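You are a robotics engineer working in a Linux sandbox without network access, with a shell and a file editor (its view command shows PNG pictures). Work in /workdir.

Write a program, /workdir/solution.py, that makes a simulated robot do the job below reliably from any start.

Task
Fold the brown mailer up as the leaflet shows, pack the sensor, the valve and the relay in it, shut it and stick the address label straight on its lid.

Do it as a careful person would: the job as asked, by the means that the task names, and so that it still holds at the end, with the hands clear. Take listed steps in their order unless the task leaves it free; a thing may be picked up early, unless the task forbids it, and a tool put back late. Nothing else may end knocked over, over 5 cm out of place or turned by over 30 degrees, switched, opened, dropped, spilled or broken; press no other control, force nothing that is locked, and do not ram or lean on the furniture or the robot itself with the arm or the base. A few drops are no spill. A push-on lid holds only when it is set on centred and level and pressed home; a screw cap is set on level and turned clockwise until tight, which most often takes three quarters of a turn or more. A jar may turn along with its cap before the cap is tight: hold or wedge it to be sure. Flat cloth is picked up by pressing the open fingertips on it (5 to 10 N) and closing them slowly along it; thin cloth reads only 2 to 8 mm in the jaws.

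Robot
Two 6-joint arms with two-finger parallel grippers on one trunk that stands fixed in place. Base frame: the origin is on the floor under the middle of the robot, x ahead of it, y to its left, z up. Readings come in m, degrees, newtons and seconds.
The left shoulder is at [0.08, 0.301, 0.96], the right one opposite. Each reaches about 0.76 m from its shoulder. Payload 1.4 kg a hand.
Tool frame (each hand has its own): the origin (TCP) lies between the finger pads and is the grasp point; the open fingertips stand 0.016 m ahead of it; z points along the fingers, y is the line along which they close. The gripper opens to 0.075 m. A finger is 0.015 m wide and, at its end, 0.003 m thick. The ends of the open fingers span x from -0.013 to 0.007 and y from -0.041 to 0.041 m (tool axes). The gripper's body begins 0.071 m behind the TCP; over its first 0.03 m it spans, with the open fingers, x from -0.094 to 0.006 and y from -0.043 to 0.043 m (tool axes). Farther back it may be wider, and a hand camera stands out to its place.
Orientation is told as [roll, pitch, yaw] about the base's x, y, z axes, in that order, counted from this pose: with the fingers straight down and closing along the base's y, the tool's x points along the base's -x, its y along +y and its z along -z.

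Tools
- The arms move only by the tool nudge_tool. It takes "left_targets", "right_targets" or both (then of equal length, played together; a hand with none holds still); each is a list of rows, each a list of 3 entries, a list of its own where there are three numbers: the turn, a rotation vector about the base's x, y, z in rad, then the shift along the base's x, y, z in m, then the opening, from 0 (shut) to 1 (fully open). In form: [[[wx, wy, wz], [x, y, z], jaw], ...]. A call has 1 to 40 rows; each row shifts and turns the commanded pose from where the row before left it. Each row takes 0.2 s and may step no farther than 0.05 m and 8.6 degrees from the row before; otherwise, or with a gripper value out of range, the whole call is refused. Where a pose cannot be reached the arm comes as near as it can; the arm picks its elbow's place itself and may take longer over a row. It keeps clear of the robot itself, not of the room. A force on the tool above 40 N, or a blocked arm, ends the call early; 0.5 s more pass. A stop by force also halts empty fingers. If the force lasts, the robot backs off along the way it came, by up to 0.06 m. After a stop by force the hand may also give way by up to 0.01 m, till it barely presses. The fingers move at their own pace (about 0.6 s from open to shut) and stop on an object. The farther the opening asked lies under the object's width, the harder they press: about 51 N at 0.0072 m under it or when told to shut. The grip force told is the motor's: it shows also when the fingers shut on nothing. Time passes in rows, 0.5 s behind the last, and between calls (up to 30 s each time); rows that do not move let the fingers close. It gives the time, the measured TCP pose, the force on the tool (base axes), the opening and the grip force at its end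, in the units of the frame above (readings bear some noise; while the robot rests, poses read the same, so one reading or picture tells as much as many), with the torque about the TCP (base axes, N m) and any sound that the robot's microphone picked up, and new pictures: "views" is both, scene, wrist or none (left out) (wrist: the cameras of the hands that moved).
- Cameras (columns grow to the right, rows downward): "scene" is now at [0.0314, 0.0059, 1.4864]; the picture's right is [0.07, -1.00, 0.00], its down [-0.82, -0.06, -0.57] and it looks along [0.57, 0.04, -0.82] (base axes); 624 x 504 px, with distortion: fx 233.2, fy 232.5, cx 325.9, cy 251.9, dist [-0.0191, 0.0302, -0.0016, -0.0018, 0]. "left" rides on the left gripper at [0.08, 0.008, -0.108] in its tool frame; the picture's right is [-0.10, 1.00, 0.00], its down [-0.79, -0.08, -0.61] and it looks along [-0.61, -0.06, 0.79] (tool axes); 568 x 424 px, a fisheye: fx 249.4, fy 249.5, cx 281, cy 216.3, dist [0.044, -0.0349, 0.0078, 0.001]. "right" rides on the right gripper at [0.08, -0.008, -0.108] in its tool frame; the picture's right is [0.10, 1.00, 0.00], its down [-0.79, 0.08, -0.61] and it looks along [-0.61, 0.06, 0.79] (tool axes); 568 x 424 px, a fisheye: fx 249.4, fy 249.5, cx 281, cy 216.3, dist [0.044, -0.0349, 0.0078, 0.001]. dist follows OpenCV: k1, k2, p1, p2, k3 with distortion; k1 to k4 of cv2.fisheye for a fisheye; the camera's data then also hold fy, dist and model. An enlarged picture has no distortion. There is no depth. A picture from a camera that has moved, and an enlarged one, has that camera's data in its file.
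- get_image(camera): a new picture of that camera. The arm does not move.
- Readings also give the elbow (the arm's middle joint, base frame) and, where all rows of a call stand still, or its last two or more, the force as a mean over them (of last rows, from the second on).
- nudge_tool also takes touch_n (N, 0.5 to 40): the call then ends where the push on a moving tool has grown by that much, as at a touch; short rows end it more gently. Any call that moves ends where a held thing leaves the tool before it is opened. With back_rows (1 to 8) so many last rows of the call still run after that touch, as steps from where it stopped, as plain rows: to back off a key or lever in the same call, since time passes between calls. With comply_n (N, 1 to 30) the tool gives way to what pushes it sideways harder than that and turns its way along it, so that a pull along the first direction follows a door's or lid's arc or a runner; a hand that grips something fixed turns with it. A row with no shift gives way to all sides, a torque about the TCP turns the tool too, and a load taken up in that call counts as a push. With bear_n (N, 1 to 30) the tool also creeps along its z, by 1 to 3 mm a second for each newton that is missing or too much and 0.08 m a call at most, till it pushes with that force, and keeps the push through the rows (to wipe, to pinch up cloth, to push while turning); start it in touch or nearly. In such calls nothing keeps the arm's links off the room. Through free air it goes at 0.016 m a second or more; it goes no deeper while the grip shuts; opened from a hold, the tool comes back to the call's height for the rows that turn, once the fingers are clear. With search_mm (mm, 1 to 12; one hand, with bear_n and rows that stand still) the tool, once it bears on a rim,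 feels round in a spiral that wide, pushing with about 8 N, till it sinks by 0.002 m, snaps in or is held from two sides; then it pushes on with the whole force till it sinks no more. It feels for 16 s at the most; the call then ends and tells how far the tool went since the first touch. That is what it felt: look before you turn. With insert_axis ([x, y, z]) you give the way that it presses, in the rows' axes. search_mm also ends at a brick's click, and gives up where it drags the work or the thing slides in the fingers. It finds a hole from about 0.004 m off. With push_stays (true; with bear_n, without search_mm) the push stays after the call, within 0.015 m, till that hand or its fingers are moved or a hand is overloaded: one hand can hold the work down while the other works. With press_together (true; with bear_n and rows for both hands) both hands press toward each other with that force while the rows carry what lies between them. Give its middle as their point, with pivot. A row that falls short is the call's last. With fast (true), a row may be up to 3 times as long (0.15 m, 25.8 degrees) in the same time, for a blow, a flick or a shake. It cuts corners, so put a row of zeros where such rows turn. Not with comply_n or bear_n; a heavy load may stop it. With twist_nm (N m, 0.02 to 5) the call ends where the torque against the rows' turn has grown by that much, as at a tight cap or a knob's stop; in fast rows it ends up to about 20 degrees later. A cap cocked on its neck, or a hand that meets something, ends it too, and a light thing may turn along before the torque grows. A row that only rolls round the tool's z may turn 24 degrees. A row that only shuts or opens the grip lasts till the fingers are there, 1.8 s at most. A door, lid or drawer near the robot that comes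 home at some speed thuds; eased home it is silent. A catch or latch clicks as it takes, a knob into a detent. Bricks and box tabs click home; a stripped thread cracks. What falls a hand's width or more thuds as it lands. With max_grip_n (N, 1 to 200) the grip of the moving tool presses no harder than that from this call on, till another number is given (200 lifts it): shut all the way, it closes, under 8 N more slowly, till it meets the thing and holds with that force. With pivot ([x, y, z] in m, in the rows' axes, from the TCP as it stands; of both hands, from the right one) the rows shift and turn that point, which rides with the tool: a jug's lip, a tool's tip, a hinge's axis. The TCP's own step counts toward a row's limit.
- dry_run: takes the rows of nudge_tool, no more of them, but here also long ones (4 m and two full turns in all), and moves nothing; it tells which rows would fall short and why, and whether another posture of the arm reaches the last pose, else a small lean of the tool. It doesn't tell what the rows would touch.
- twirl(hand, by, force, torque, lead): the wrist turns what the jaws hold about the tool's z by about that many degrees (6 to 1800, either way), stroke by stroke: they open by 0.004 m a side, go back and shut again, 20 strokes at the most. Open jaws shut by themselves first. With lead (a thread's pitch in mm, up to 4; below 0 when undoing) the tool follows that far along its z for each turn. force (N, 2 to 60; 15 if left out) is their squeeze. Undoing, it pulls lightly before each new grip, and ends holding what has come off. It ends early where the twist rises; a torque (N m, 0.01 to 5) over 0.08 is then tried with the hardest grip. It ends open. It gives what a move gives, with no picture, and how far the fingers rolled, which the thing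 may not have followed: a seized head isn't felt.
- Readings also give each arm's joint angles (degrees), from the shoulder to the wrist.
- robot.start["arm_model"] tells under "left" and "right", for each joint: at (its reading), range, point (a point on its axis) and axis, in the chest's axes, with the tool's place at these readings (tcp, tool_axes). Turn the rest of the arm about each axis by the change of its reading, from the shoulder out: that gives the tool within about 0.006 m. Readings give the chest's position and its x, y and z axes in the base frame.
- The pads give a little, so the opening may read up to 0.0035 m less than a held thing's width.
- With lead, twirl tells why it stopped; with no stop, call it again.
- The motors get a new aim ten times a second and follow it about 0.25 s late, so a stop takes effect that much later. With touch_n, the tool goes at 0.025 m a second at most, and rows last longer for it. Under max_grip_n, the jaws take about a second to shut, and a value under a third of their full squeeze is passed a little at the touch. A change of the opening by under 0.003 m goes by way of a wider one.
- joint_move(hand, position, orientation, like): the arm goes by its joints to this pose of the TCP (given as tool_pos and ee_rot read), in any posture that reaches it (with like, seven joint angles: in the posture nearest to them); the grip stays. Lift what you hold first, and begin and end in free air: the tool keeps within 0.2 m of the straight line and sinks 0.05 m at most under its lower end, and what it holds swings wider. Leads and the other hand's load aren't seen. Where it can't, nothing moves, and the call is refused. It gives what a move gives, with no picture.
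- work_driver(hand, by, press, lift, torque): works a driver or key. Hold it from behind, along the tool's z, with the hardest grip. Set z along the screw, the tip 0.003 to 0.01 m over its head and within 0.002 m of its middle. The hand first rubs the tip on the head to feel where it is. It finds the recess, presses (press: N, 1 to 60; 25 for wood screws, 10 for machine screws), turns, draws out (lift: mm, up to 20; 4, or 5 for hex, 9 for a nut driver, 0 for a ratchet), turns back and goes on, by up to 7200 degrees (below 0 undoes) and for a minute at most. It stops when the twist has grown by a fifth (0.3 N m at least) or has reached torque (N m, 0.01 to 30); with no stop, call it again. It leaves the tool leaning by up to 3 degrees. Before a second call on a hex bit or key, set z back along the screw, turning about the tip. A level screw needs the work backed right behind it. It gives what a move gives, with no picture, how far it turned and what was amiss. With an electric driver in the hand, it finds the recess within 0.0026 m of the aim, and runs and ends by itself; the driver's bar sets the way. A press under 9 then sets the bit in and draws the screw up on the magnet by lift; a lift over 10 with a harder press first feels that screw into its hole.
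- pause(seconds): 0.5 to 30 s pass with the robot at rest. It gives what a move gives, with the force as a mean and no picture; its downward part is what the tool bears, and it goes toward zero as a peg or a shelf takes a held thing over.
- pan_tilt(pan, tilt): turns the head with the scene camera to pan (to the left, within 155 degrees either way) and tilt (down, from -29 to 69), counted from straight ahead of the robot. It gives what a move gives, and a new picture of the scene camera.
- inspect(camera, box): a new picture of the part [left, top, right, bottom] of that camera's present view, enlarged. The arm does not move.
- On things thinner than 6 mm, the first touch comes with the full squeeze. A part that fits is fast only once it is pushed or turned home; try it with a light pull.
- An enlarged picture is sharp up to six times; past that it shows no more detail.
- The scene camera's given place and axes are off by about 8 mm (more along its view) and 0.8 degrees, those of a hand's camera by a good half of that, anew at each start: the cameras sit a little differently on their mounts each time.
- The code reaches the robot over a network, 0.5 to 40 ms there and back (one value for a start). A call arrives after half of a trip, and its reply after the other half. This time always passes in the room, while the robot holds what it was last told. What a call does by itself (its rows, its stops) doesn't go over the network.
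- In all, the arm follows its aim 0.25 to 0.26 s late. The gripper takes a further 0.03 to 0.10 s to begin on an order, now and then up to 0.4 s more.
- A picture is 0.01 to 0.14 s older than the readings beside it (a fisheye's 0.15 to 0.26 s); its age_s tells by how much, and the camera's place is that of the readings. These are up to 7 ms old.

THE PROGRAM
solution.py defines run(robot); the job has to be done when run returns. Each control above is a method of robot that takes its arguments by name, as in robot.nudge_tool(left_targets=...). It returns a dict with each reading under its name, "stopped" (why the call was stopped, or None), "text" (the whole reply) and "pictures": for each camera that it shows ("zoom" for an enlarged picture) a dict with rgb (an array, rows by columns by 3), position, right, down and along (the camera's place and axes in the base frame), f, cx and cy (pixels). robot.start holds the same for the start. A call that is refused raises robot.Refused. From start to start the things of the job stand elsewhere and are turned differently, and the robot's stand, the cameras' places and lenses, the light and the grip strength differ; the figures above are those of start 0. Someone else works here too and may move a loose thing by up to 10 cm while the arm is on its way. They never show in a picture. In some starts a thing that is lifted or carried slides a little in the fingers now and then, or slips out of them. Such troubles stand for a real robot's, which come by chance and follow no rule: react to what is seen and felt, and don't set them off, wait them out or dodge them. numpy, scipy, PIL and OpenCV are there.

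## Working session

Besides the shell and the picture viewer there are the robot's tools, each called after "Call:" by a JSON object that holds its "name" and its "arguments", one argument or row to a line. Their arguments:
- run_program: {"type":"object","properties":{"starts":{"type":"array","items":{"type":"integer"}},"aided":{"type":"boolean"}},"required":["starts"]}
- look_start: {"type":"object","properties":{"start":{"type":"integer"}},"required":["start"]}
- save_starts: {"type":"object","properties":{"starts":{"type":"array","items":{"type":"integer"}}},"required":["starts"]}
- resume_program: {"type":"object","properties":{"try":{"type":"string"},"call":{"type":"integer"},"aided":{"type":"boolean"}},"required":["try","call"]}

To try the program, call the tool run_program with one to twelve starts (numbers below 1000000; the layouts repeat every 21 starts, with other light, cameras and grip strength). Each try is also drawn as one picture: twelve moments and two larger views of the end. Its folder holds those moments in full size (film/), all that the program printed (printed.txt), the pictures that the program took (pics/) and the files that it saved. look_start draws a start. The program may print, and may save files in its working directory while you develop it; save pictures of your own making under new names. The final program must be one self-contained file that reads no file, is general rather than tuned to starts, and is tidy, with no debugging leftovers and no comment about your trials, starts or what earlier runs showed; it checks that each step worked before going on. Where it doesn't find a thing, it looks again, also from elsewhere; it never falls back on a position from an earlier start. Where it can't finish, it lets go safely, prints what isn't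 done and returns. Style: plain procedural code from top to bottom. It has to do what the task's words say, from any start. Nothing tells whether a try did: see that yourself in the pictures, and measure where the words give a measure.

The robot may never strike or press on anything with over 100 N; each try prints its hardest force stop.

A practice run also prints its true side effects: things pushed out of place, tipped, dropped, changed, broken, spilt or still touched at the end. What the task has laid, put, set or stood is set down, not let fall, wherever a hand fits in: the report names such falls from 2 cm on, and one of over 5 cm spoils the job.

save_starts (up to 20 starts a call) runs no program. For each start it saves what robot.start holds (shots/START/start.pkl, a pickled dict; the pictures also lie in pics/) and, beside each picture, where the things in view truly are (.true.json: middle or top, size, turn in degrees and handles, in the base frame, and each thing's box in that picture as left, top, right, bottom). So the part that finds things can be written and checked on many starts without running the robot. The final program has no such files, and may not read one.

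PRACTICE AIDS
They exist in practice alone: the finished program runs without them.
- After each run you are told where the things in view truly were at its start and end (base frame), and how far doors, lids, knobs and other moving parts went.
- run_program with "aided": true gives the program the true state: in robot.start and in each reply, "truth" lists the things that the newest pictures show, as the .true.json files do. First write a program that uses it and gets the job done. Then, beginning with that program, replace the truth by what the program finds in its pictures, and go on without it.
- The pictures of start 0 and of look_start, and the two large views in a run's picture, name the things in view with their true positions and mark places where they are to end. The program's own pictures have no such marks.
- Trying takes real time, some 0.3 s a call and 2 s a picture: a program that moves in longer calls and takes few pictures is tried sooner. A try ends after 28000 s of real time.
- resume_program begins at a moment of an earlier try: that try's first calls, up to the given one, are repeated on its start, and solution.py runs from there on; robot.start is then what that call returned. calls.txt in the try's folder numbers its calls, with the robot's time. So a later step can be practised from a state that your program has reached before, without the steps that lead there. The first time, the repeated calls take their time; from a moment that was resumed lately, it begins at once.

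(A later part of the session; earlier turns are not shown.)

View /workdir/scratch/m.png

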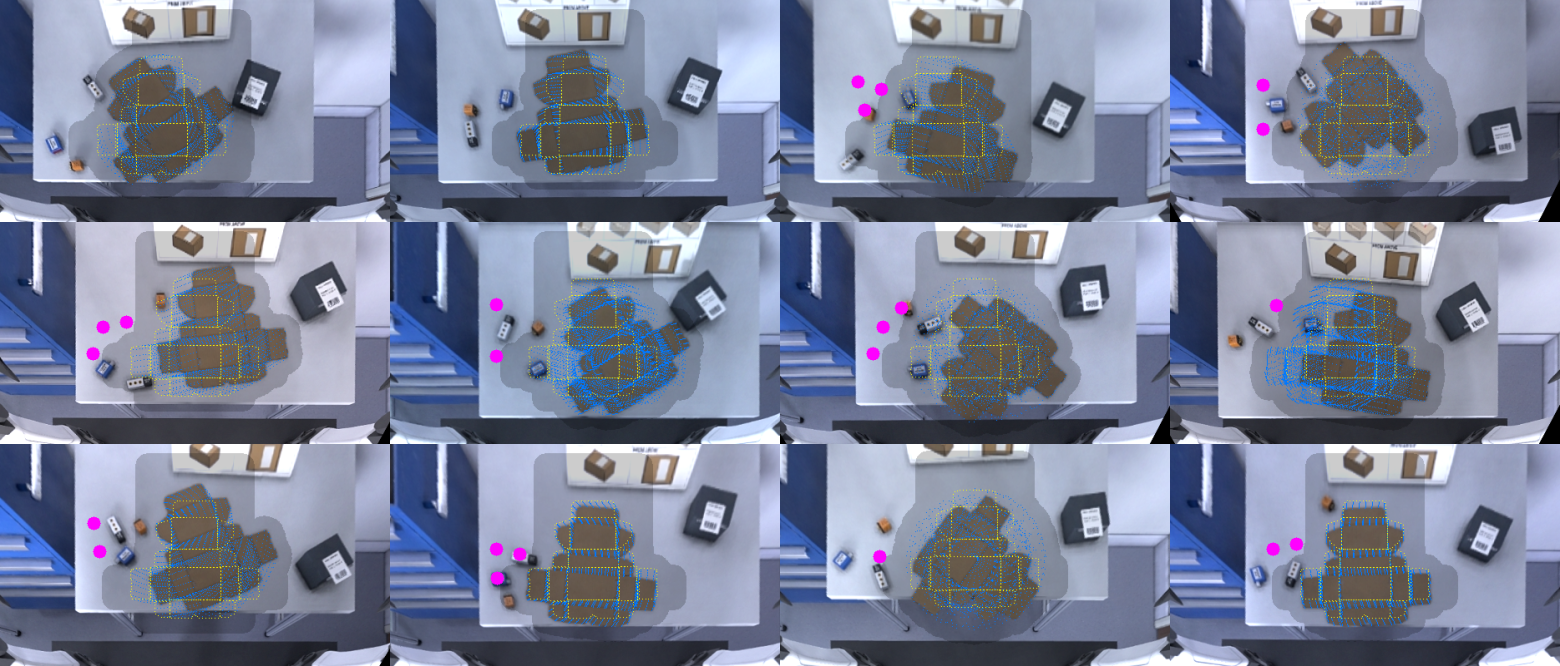

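```bash
cd /workdir; ls; wc -l src/*.py; cat src/j_job.py; cat dev/e32.py; cat dev/mk.sh; cat dev/dbg.py
```

```text
__pycache__
dev
pics
runs
scratch
shots
solution.py
src
start0
  114 src/a_base.py
   97 src/b_model.py
  182 src/c_see.py
  189 src/d_move.py
  179 src/e_find.py
  299 src/f_fold.py
  398 src/g_parts.py
  164 src/h_lid.py
  151 src/i_label.py
   93 src/j_job.py
 1866 total
# ---------------------------------------------------------------- the job

def check(moved=8, **unsure):
    park()
    look(moved=moved, unsure={name.replace('_', ' '): spread for name, spread in unsure.items()})


def survey():
    travel(**{h: [aside(h)] for h in SIDE})
    calibrate(*find_mailer())
    S['view'] = picture('scene')
    look(moved=3, half=330)
    find_table()
    S['parts'] = {}
    find_parts(*PARTS)
    map_room(S['parts'].values())


def first_ear():
    crease_back_ear('left')
    check(back_earL=8)


def front_wall():
    start_front_crease()
    check(front=4)
    crease_front()
    check(front=5, front_earL=8, front_earR=8)


def ears():
    crease_back_ear('right')
    crease_front_ear('left')
    crease_front_ear('right')
    check(front=4, front_earL=6, front_earR=6, back_earR=6)
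    S['first'] = 'right' if S['box'][1, 3] > 35 else 'left'


def first_flap():
    h = S['first']
    crease_side(h)
    lift(**{h: OPEN, OTHER[h]: 36})
    check(**{'outer' + LETTER[h]: 6})


def first_side():
    h = S['first']
    roll_side(h, raise_back(OTHER[h]))
    check(10, back=5)
    debug('click', press_side(h))
    check(back=3)


def second_side():
    h = OTHER[S['first']]
    roll_side(h, crease_side(h))
    check(10, back=3)
    debug('click', press_side(h))
    check(back=3, lid=3)


def packing():
    S['place'] = shutting_pose(S['box'])
    drag_box(S['place'])
    pack()
    drag_box(S['place'])


def wings():
    turn_wings()
    look(moved=10, unsure={'lid': 4, 'wingL': 6, 'wingR': 6})
    for h in SIDE:
        flatten_wing(h)
        look(moved=10, unsure={'lid': 4, 'wingL': 6, 'wingR': 6})


def lid():
    hold = hold_rim()
    turn_tuck(hold)
    look(moved=5, unsure={'lid': 5, 'tuck': 6})
    shut_lid(hold)
    check(lid=4)


def label():
    lay_label(take_label(find_label()))
    press_label()
    peek('end', c=(0, 0, 68), half=130)


STEPS = (survey, place_blank, first_ear, front_wall, ears, first_flap, first_side, second_side, packing, wings, lid, label)


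def run(robot):
    if STATE: restore(robot)
    else: begin(robot); S['step']=0
    while S['step']<len(STEPS):
        f=STEPS[S['step']]; f(); S['step']+=1; checkpoint(f.__name__)
        if f.__name__==globals().get('UNTIL'): break
#!/bin/bash
# mk.sh prog.py [run folder, checkpoint]
cd /workdir; cat src/[a-y]_*.py dev/dbg.py $1 > solution.py
if [ -n "$2" ]; then echo "STATE='$(cat runs/$2/ck_$3.txt)'; STATE_N=$(cat runs/$2/ck_$3.n)" >> solution.py; echo call $(cat runs/$2/ck_$3.n); else echo "STATE=None" >> solution.py; fi
python3 -m py_compile solution.py
def overlay(pic,T,folds,up=1):
    im=cv2.resize(pic['rgb'],None,fx=up,fy=up,interpolation=cv2.INTER_CUBIC); im=np.clip(im*(225/np.percentile(im,95)),0,255).astype('u1').copy(); poses=panel_poses(folds)
    for name,(rim,_) in RIMS.items():
        p=project(pic,at(T@poses[name],rim.mean(0))); cv2.polylines(im,[(np.clip((p+.5)*up-.5,-3000,3000)*8).astype('i4')],True,(255,0,255),1,cv2.LINE_AA,3)
    for p in match(pic,T,folds,3)[2]: cv2.circle(im,tuple(((p+.5)*up).astype(int)),1,(0,255,0),-1)
    return im
def sheet(I,cols=3,w=None,out='/workdir/scratch/m.png'):
    w=w or I[0].shape[1]; h=int(w*I[0].shape[0]/I[0].shape[1]); I=[cv2.resize(i,(w,h),interpolation=cv2.INTER_AREA) for i in I]; I+=[I[0]*0]*(-len(I)%cols)
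    cv2.imwrite(out,np.vstack([np.hstack(I[i:i+cols]) for i in range(0,len(I),cols)])[...,::-1])
import pickle,zlib,base64,traceback,time
np.set_printoptions(precision=1,suppress=True,linewidth=200)
D=dict(n=0,k=0,truth={})
_call=call
def call(name,**kw):
    r=_call(name,**kw); D['n']+=1
    if not D.get('sur') and not D.get('replay'):
        with open('log.pkl','ab') as f: pickle.dump((name,{**r,'pictures':{k:{**p,'rgb':cv2.imencode('.png',p['rgb'])[1]} for k,p in (r.get('pictures') or {}).items()}}),f)
    if r.get('truth'): D['truth']={t['name'].replace('brown mailer ',''):t for t in r['truth']}; D['tn']=D['n']
    ex=[l for l in r.get('text','').split('\n') if l and name=='nudge_tool' and not l.startswith(('left_','right_','time','chest','head','left joint','right joint'))]
    if ex: print('  !',D['n'],ex)
    return r
_ov=overlay
def debug(*a,overlay=None):
    print('[%d]'%D['n'],*a,end='')
    if overlay and 'rgb' in overlay[0]:
        cv2.imwrite('o%03d.jpg'%D['n'],_ov(*overlay)[...,::-1])
        pickle.dump(({k:v for k,v in overlay[0].items() if k not in('brown','pale','warm','valid','red')},*overlay[1:]),open('o%03d.pkl'%D['n'],'wb'))
    print(' '+truths() if D.get('tn')==D['n'] else '')
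def truths():
    T=D['truth']; o=' '.join('%s=%.0f'%(k.replace('left ','L').replace('right ','R').replace(' wall','').replace(' ',''),v['now']) for k,v in T.items() if abs(v.get('now',0))>0.7)
    if 'brown mailer' in T: t=T['brown mailer']; o+=' box%s y%.0f t%d'%(at(inv(S['box']),np.array(t['centre'])*1000).round(0),wrap(t['yaw']-heading(S['box'])),t['tilt'])
    return '| '+o
def rep(h,tag=''):
    print('[%d]'%D['n'],tag,h[0],'at',where(h),'miss',miss(h),'rot',S['box'][:3,:3].T@rotvec(tool_pose(h)@inv(S[h]['way']['pose'])),'F',S['box'][:3,:3].T@S['reply'][h+'_contact_force'],'gap %.1f grip %.0f'%(gap(h),S['reply'][h+'_gripper_force']))
def peek(tag='',cam='scene',c=(0,0,30),half=170):
    if D.get('sur'): call('inspect')
    elif cam=='scene': p=enlarged(at(S['box'],c),half)
    else: p=picture(cam)
    debug(tag)
    if not D.get('sur') and not D.get('replay'): cv2.imwrite('o%03d.jpg'%D['n'],np.clip(p['rgb'][...,::-1]*(225/np.percentile(p['rgb'],95)),0,255).astype("u1"))
def checkpoint(name):
    st={k:v for k,v in S.items() if k not in('robot','reply','view')}; st['view']={k:(v if k!='rgb' else np.zeros(v.shape,'u1')) for k,v in S['view'].items() if k not in('brown','pale','warm','valid','red')}
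    st['reply']={k:v for k,v in S['reply'].items() if k not in('pictures','truth')}
    open('ck_%s.txt'%name,'w').write(base64.b64encode(zlib.compress(pickle.dumps(st))).decode()); print('CHECKPOINT',name,'call',D['n'],'t',S['reply']['time'])
    open('ck_%s.n'%name,'w').write(str(D['n']))
def restore(robot):
    S.update(pickle.loads(zlib.decompress(base64.b64decode(STATE)))); S['robot']=robot; D['n']=STATE_N
```

```bash
cd /workdir; cat src/a_base.py src/b_model.py src/c_see.py
```

```text
import re

import numpy as np
import cv2
from scipy.optimize import least_squares
from scipy.spatial.transform import Rotation

# Lengths are in mm, angles in degrees, forces in N. A pose is a 4 x 4 matrix.

TABLE = 740.0
SIDE = {'left': 1, 'right': -1}
S = {}


# ---------------------------------------------------------------- geometry

def sin(a):
    return np.sin(np.radians(a))


def cos(a):
    return np.cos(np.radians(a))


def unit(v):
    v = np.asarray(v, float)
    return v / (np.linalg.norm(v, axis=-1, keepdims=True) + 1e-12)


def shift(*p):
    T = np.eye(4)
    T[:3, 3] = np.ravel(p)
    return T


def turn(axis, angle, about=(0, 0, 0)):
    """The pose that turns by angle round the axis through a point."""
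    T = np.eye(4)
    T[:3, :3] = cv2.Rodrigues(unit(axis) * np.radians(angle))[0]
    T[:3, 3] = about - T[:3, :3] @ about
    return T


def twist(v):
    """The pose made of a shift v[:3] and a rotation vector v[3:]."""
    return shift(v[:3]) @ turn(v[3:], np.linalg.norm(v[3:]))


def rotvec(T):
    return np.degrees(Rotation.from_matrix(T[:3, :3]).as_rotvec())


def inv(T):
    return np.linalg.inv(T)


def at(T, p):
    return np.asarray(p, float) @ T[:3, :3].T + T[:3, 3]


def flat_pose(x, y, yaw, z=TABLE):
    return shift(x, y, z) @ turn(Z, yaw)


def heading(T):
    return np.degrees(np.arctan2(T[1, 0], T[0, 0]))


def wrap(a, period=360):
    return (a + period / 2) % period - period / 2


X, Y, Z = np.eye(3)
DOWN = np.diag([-1.0, 1, -1, 1])


# ---------------------------------------------------------------- the arms' joints

def chain(h, q):
    """A point on each joint's axis, the axes, and the tool's pose."""
    s = SIDE[h]
    base = shift(60, 300 * s, 960) @ turn(Z, -s * q[0])
    upper = base @ shift(20, 0, 0) @ turn(Y, q[1])
    fore = upper @ shift(0, 0, 264) @ turn(Y, q[2] - 90)
    wrist = fore @ shift(245, 0, 60) @ turn(Y, q[3] - 90)
    hand = wrist @ shift(0, 0, -74) @ turn(X, s * (q[4] - 90)) @ turn(Z, s * q[5]) @ DOWN
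    points = np.array([T[:3, 3] for T in (base, upper, fore, wrist, hand, hand)])
    axes = np.array([-s * Z, base[:3, 1], base[:3, 1], base[:3, 1], s * wrist[:3, 0], -s * hand[:3, 2]])
    return points, axes, hand @ shift(44, 0, 166.3)


def forward(h, q):
    return chain(h, q)[2]


def joints_for(h, T):
    s = SIDE[h]
    w = at(T, [-44, 0, -166.3]) - [60, 300 * s, 960]
    yaw = np.degrees(np.arctan2(w[1], w[0]))
    pitch, roll, spin = Rotation.from_matrix((turn(Z, -yaw) @ T @ DOWN)[:3, :3]).as_euler('YXZ', degrees=True)
    v = np.array([np.hypot(w[0], w[1]) - 20 + 74 * sin(pitch), w[2] + 74 * cos(pitch)])
    fore = np.hypot(245, 60)
    bend = np.degrees(np.arccos(np.clip((v @ v - 264 ** 2 - fore ** 2) / (2 * 264 * fore), -1, 1)))
    q2 = np.degrees(np.arctan2(v[0], v[1]) - np.arctan2(fore * sin(bend), 264 + fore * cos(bend)))
    q3 = bend + np.degrees(np.arctan2(60, 245))
    return np.array([-s * yaw, q2, q3, pitch + 180 - q2 - q3, s * roll + 90, s * spin])


def read_pose(h, reply):
    T = shift(1000 * np.array(reply[h + '_tool_pos']))
    T[:3, :3] = Rotation.from_euler('xyz', reply[h + '_ee_rot'], degrees=True).as_matrix()
    return T @ DOWN


# ---------------------------------------------------------------- the mailer
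# Its own axes: the origin is under the middle of the floor, x runs along the front wall, y toward the lid.

CARD = 3.0


def mirrored(half):
    return half + [(-x, y) for x, y in half[::-1]]


def make_panels():
    """For each panel: its parent, a point of its crease, the crease's direction, and its outline in the flat blank."""
    notch = [(11 * cos(a), -124 + 11 * sin(a)) for a in (0, 25, 50, 75)]
    ear = [(90, 62.5), (141, 62.5), (144, 66), (144, 107), (120, 120.5), (90, 120.5)]
    wing = [(82.7, 126), (95, 128), (108, 136), (123, 153), (138, 176), (138, 214.5), (82.7, 233)]
    panels = {
        'floor': (None, (0, 0), X, mirrored([(93, -59), (93, 59)])),
        'front': ('floor', (0, -59), -X, mirrored([(90, -59), (90, -124)] + notch)),
        'back': ('floor', (0, 59), X, mirrored([(90, 59), (90, 124)])),
        'lid': ('back', (0, 124), X, mirrored([(82.7, 124), (82.7, 239)])),
        'tuck': ('lid', (0, 239), X, mirrored([(77.5, 239), (77.5, 281), (72, 294), (60, 299)]))}
    for s, n in ((-1, 'L'), (1, 'R')):
        for name, parent, x, outline in (
                ('front ear', 'front', 90, [(x, -y) for x, y in ear]),
                ('back ear', 'back', 90, ear),
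                ('wing', 'lid', 82.7, wing),
                ('outer', 'floor', 93, [(93, -59), (99, -60.5), (158.5, -60.5), (158.5, 60.5), (99, 60.5), (93, 59)]),
                ('top', 'outer' + n, 158.5, [(158.5, -56.5), (165, -56.5), (165, 56.5), (158.5, 56.5)]),
                ('inner', 'top' + n, 165, [(165, -56.5), (227.7, -53.7), (227.7, -43), (230.5, -43), (230.5, -20),
                                          (227.7, -20), (227.7, 20), (230.5, 20), (230.5, 43), (227.7, 43),
                                          (227.7, 53.7), (165, 56.5)])):
            panels[name + n] = (parent, (s * x, 0), -s * Y, [(s * x, y) for x, y in outline])
    return panels


PANELS = make_panels()


def panel_poses(folds):
    """Where the folds take each panel of the flat blank."""
    poses = {None: np.eye(4)}
    for name, (parent, point, axis, _) in PANELS.items():
        poses[name] = poses[parent] @ turn(axis, folds.get(name, 0), np.array([*point, CARD / 2]))
    return poses


def make_rims():
    """Points along the outline of both faces of each panel, with the outline's direction."""
    rims = {}
    for name, (_, _, _, outline) in PANELS.items():
        corners = np.array(outline, float)
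        points, ways = [], []
        for a, b in zip(corners, np.roll(corners, -1, 0)):
            n = int(np.linalg.norm(b - a) / 4) + 1
            points += [a + (b - a) * k / n for k in range(n)]
            ways += [unit(b - a) * (k > 0) for k in range(n)]
        rims[name] = (np.array([[(*p, z) for p in points] for z in (0, CARD)]), np.array([(*w, 0) for w in ways]))
    return rims


def make_lines():
    """The dark lines on the inner face (creases, cuts and slots): their panel, the folds that spoil them, and points."""
    lines = [('floor', ['front'], (-85, -59), (85, -59)), ('floor', ['back'], (-85, 59), (85, 59)),
             ('back', ['lid'], (-78, 124), (78, 124)), ('lid', ['tuck'], (-73, 239), (73, 239))]
    for s, n in ((-1, 'L'), (1, 'R')):
        lines.append(('lid', ['wing' + n], (82.7 * s, 132), (82.7 * s, 228)))
        for t, wall in ((-1, 'front'), (1, 'back')):
            lines += [('floor', ['outer' + n], (86.7 * s, 22 * t), (86.7 * s, 41 * t)),
                      (wall, [wall + ' ear' + n], (90 * s, 67 * t), (90 * s, 117 * t)),
                      ('floor', [wall, wall + ' ear' + n, 'outer' + n], (100 * s, 61.5 * t), (138 * s, 61.5 * t))]
    return [(panel, spoil, np.linspace((*a, CARD), (*b, CARD), int(np.hypot(*np.subtract(a, b)) / 4)))
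            for panel, spoil, a, b in lines]


def make_flat():
    """The flat blank as a picture of panel numbers, 1 mm a pixel, with its origin at (250, 150)."""
    flat = np.zeros((470, 500), np.float32)
    for i, (_, _, _, outline) in enumerate(PANELS.values()):
        cv2.fillPoly(flat, [np.round(np.add(outline, (250, 150))).astype(np.int32)], i + 1)
    return flat


RIMS, LINES, FLAT = make_rims(), make_lines(), make_flat()


def hidden(points, eye, poses):
    """Which points a panel hides from the eye; all in the mailer's axes."""
    covered = np.zeros(len(points), bool)
    for i, name in enumerate(PANELS):
        T = shift(0, 0, -CARD / 2) @ inv(poses[name])
        p, e = at(T, points), at(T, eye)
        crossing = p + (e - p) * (p[:, 2:] / (p[:, 2:] - e[2] + 1e-9))
        u, v = np.clip(crossing[:, :2] + (250, 150), 0, (499, 469)).round().astype(int).T
        covered |= (p[:, 2] * e[2] < 0) & (abs(p[:, 2]) > 2.5) & (FLAT[v, u] == i + 1)
    return covered


# ---------------------------------------------------------------- pictures

def camera_pose(pic):
    T = shift(1000 * np.array(pic['position']))
    u, _, v = np.linalg.svd(np.column_stack([pic['right'], pic['down'], pic['along']]))
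    T[:3, :3] = u @ v
    return T


def project(pic, p):
    """Pixels of points given in the camera's axes."""
    x, y, z = np.moveaxis(p, -1, 0)
    k = pic.get('dist')
    if 'fish' in str(pic.get('model')):
        r = np.hypot(x, y) + 1e-9
        t = np.minimum(np.arctan2(r, z), 1.6)
        g = t * (1 + k[0] * t ** 2 + k[1] * t ** 4 + k[2] * t ** 6 + k[3] * t ** 8) / r
        x, y = x * g, y * g
    else:
        x, y = x / np.maximum(z, 1), y / np.maximum(z, 1)
        if k is not None:
            r = np.minimum(x * x + y * y, 4)
            g = 1 + k[0] * r + k[1] * r * r
            x, y = x * g + 2 * k[2] * x * y + k[3] * (r + 2 * x * x), y * g + k[2] * (r + 2 * y * y) + 2 * k[3] * x * y
    return np.stack([pic['cx'] + pic['f'] * x, pic['cy'] + pic.get('fy', pic['f']) * y], -1)


def sample(image, px):
    return cv2.remap(image, px.astype(np.float32), None, cv2.INTER_LINEAR, borderValue=0)


def prepare(pic):
    """Adds to a picture how brown each pixel is, how much like the table, and where it shows anything."""
    rgb = pic['rgb'].astype(np.float32)
    red, green, blue = np.moveaxis(cv2.GaussianBlur(rgb, (0, 0), 0.8) + 4, -1, 0)
    warm, mid = np.log(red / blue), np.log(green / blue)
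    valid = np.ones(warm.shape, np.uint8)
    if 'fish' in str(pic.get('model')):
        valid[:] = 0
        cv2.circle(valid, (int(pic['cx']), int(pic['cy'])), 268, 1, -1)
    grey = (valid > 0) & (blue > 50) & (warm < 0.1) & (warm > -0.45)
    if grey.any():
        warm, mid = warm - np.median(warm[grey]), mid - np.median(mid[grey])
    pic['brown'] = ((warm > 0.3) & (warm < 1.15) & (mid > 0.42 * warm) & (mid < 0.8 * warm)).astype(np.float32)
    ratio = np.median((blue / red)[pic['brown'] > 0]) if pic['brown'].any() else 0.55
    pic['pale'] = rgb[..., 2] - 0.8 * ratio * rgb[..., 0]
    pic['red'] = cv2.GaussianBlur(rgb[..., 0] - 0.4 * rgb[..., 2], (0, 0), 1)
    pic['warm'], pic['valid'] = warm, cv2.erode(valid, np.ones((5, 5), np.uint8), borderValue=0)
    return pic


def mailer_mask(pic, T, poses, scale=1):
    """The pixels that the mailer covers, with T leading from its axes to the camera's."""
    mask = np.zeros(np.multiply(pic['valid'].shape, scale), np.uint8)
    for name, (points, _) in RIMS.items():
        px = np.clip(project(pic, at(T @ poses[name], np.concatenate([points, points.mean(0)[None]]))), -3000, 3000)
        for face in ((px + 0.5) * scale - 0.5) * 8:
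            cv2.fillPoly(mask, [face.astype(np.int32)], 1, shift=3)
    return mask


def match_outline(pic, T, folds, reach):
    """Pairs points of the mailer's outline with the nearest border between card and background in the picture."""
    poses = panel_poses(folds)
    mask = mailer_mask(pic, T, poses, 2).astype(np.float32)
    names, points, px, normal = [], [], [], []
    for name, (rim, way) in RIMS.items():
        p = project(pic, at(T @ poses[name], rim))
        n = unit(project(pic, at(T @ poses[name], rim + way)) - p)[..., ::-1] * [1, -1]
        plus, minus = (sample(mask, (p + k * n) * 2 + 0.5) for k in (2.5, -2.5))
        n = n * np.sign(minus - plus)[..., None]
        outer = (np.sum((p - p[::-1]) * n, -1) > 0) & (abs(minus - plus) > 0.9)
        outer &= sample(mask, (p + 7 * n) * 2 + 0.5) < 0.1
        names += [name] * outer.sum()
        points.append(rim[outer]), px.append(p[outer]), normal.append(n[outer])
    names, points, px, normal = np.array(names), np.vstack(points), np.vstack(px), np.vstack(normal)
    if len(px) == 0:
        return names, points, px, normal, 0
    steps = np.arange(-reach - 6, reach + 6.1, 0.5)
    line = px[:, None] + steps[:, None] * normal[:, None]
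    pale, brown, valid = (sample(pic[k].astype(np.float32), line) for k in ('pale', 'brown', 'valid'))
    i = np.arange(12, len(steps) - 12)
    rise = (pale[:, i + 2] - pale[:, i - 2]) / (pale[:, i + 5] + 10).clip(10)
    good = (brown[:, i - 12] > 0.5) & (brown[:, i + 7] < 0.5) & (brown[:, i + 12] < 0.5) & (valid[:, i + 5] * valid[:, i - 12] > 0.9)
    rise = np.where(good & (rise > 0.1), pale[:, i + 2] - pale[:, i - 2], 0)
    best = np.argmax(rise / (1 + (steps[i] / reach) ** 2), 1)
    rows = np.arange(len(px))
    found = (rise[rows, best] > 0) & (best > 0) & (best < len(i) - 1)
    near = i[best][:, None] + np.arange(-3, 4)
    slope = (pale[rows[:, None], near + 1] - pale[rows[:, None], near - 1]).clip(1e-3) ** 2
    offset = (steps[near] * slope).sum(1) / slope.sum(1)
    seen = int(((valid[:, len(steps) // 2] > 0.9) & (brown[:, len(steps) // 2 - 12] > 0.5)).sum())
    return names[found], points[found], (px + offset[:, None] * normal)[found], normal[found], seen


def match_lines(pic, T, folds, reach):
    """Pairs points of the creases, cuts and slots in view with the nearest dark lines in the picture."""
    poses = panel_poses(folds)
    lines = [line for line in LINES if all(abs(folds.get(name, 0)) < 8 for name in line[1])]
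    if not lines:
        return np.array([], str), np.zeros((0, 3)), np.zeros((0, 2)), np.zeros((0, 2)), 0
    names = np.array([panel for panel, _, p in lines for _ in p])
    points = np.vstack([p for _, _, p in lines])
    here, along, across = (np.vstack([at(poses[panel], p + unit(p[1] - p[0]) @ R) for panel, _, p in lines])
                           for R in (np.zeros((3, 3)), np.eye(3), turn(Z, 90)[:3, :3]))
    px, along, across = (project(pic, at(T, p)) for p in (here, along, across))
    along = unit(along - px)
    normal = along[:, ::-1] * [1, -1]
    scale = abs(np.sum((across - px) * normal, 1))
    steps = np.arange(-reach - 1, reach + 1.1, 0.5)
    line = px[:, None] + steps[:, None] * normal[:, None]
    flank = (np.maximum(3, 5 * scale)[:, None] * normal)[:, None]
    middle, one, other = (sum(sample(pic['red'], line + k * flank + j * along[:, None]) for j in (-2, 0, 2)) for k in (0, 1, -1))
    clear = np.min([sample(pic['brown'] * pic['valid'], line + k * flank) for k in (1.3, -1.3)], 0) > 0.9
    depth = np.where(clear, 1 - middle / np.minimum(one, other).clip(10), 0)
    best = np.argmax(depth / (1 + (steps / reach) ** 2), 1)
    deepest = depth[np.arange(len(px)), best]
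    weight = (depth - 0.5 * deepest[:, None]).clip(0) * (abs(steps - steps[best, None]) < 2 + 3 * scale[:, None])
    offset = weight @ steps / (weight.sum(1) + 1e-9)
    seen = clear[:, len(steps) // 2] & (scale > 0.5) & ~hidden(here, inv(T)[:3, 3], poses)
    found = seen & (deepest > 0.05) & (best > 0) & (best < len(steps) - 1)
    return names[found], points[found], (px + offset[:, None] * normal)[found], normal[found], int(seen.sum())


def match(pic, T, folds, reach):
    edges, lines = match_outline(pic, T, folds, reach), match_lines(pic, T, folds, min(reach, 10))
    if reach > 12:
        return edges
    return (*[np.concatenate(pair) for pair in zip(edges[:4], lines[:4])], edges[4] + lines[4])


def outline_misses(pic, T, folds, pairs):
    names, points, px, normal, _ = pairs
    poses = panel_poses(folds)
    moved = np.empty_like(points)
    for name in set(names):
        moved[names == name] = at(poses[name], points[names == name])
    return np.sum((project(pic, at(T, moved)) - px) * normal, 1)


def fit_shape(pic, explain, spread):
    """Finds rough numbers v, within three times their spread, for which the mailer covers the brown of a picture."""
    worth = pic['brown'] - 0.4

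    def score(v):
        (T,), folds = explain(v)
        return (mailer_mask(pic, T, panel_poses(folds)) * worth).sum() - 30 * np.sum((v / spread) ** 2)

    v = np.zeros(len(spread))
    for size in (1, 0.5, 0.25, 0.12):
        for step in size * np.diag(spread)[spread > 1.9]:
            v = max((v + k * step for k in (0, 1, -1, 2, -2)), key=score)
    return v


def fit_outline(pics, explain, spread, reaches, start=0):
    """Finds the numbers v, each about as large as its spread, for which explain(v) lays the mailer on the pictures.

    explain gives the mailer's pose in each camera, and its folds. Returned are v, the information that the
    pictures hold on it, and the share of the outline in view that fits.
    """
    spread = np.asarray(spread, float)
    v = np.zeros(len(spread)) + start

    def misses(v):
        poses, folds = explain(v)
        return np.concatenate([outline_misses(p, T, folds, m) for p, T, m in zip(pics, poses, matches)])

    for reach in reaches:
        poses, folds = explain(v)
        matches = [match(p, T, folds, reach) for p, T in zip(pics, poses)]
        miss = misses(v)
        J = np.column_stack([(misses(v + 0.05 * e) - miss) / 0.05 for e in np.eye(len(v))])
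        step = np.zeros(len(v))
        for width in reach * np.array([1, 0.6, 0.4, 0.3, 0.25, 0.25]):
            weight = 1 / (1 + ((miss + J @ step) / width) ** 2) ** 2 / (4 * width) ** 2
            information = J.T @ (J * weight[:, None])
            step = -np.linalg.solve(information + np.diag(spread ** -2), J.T @ (weight * miss) + v / spread ** 2)
        v = v + step
    return v, information, (abs(misses(v)) < 1.3).sum() / max(sum(m[4] for m in matches), 100)
```

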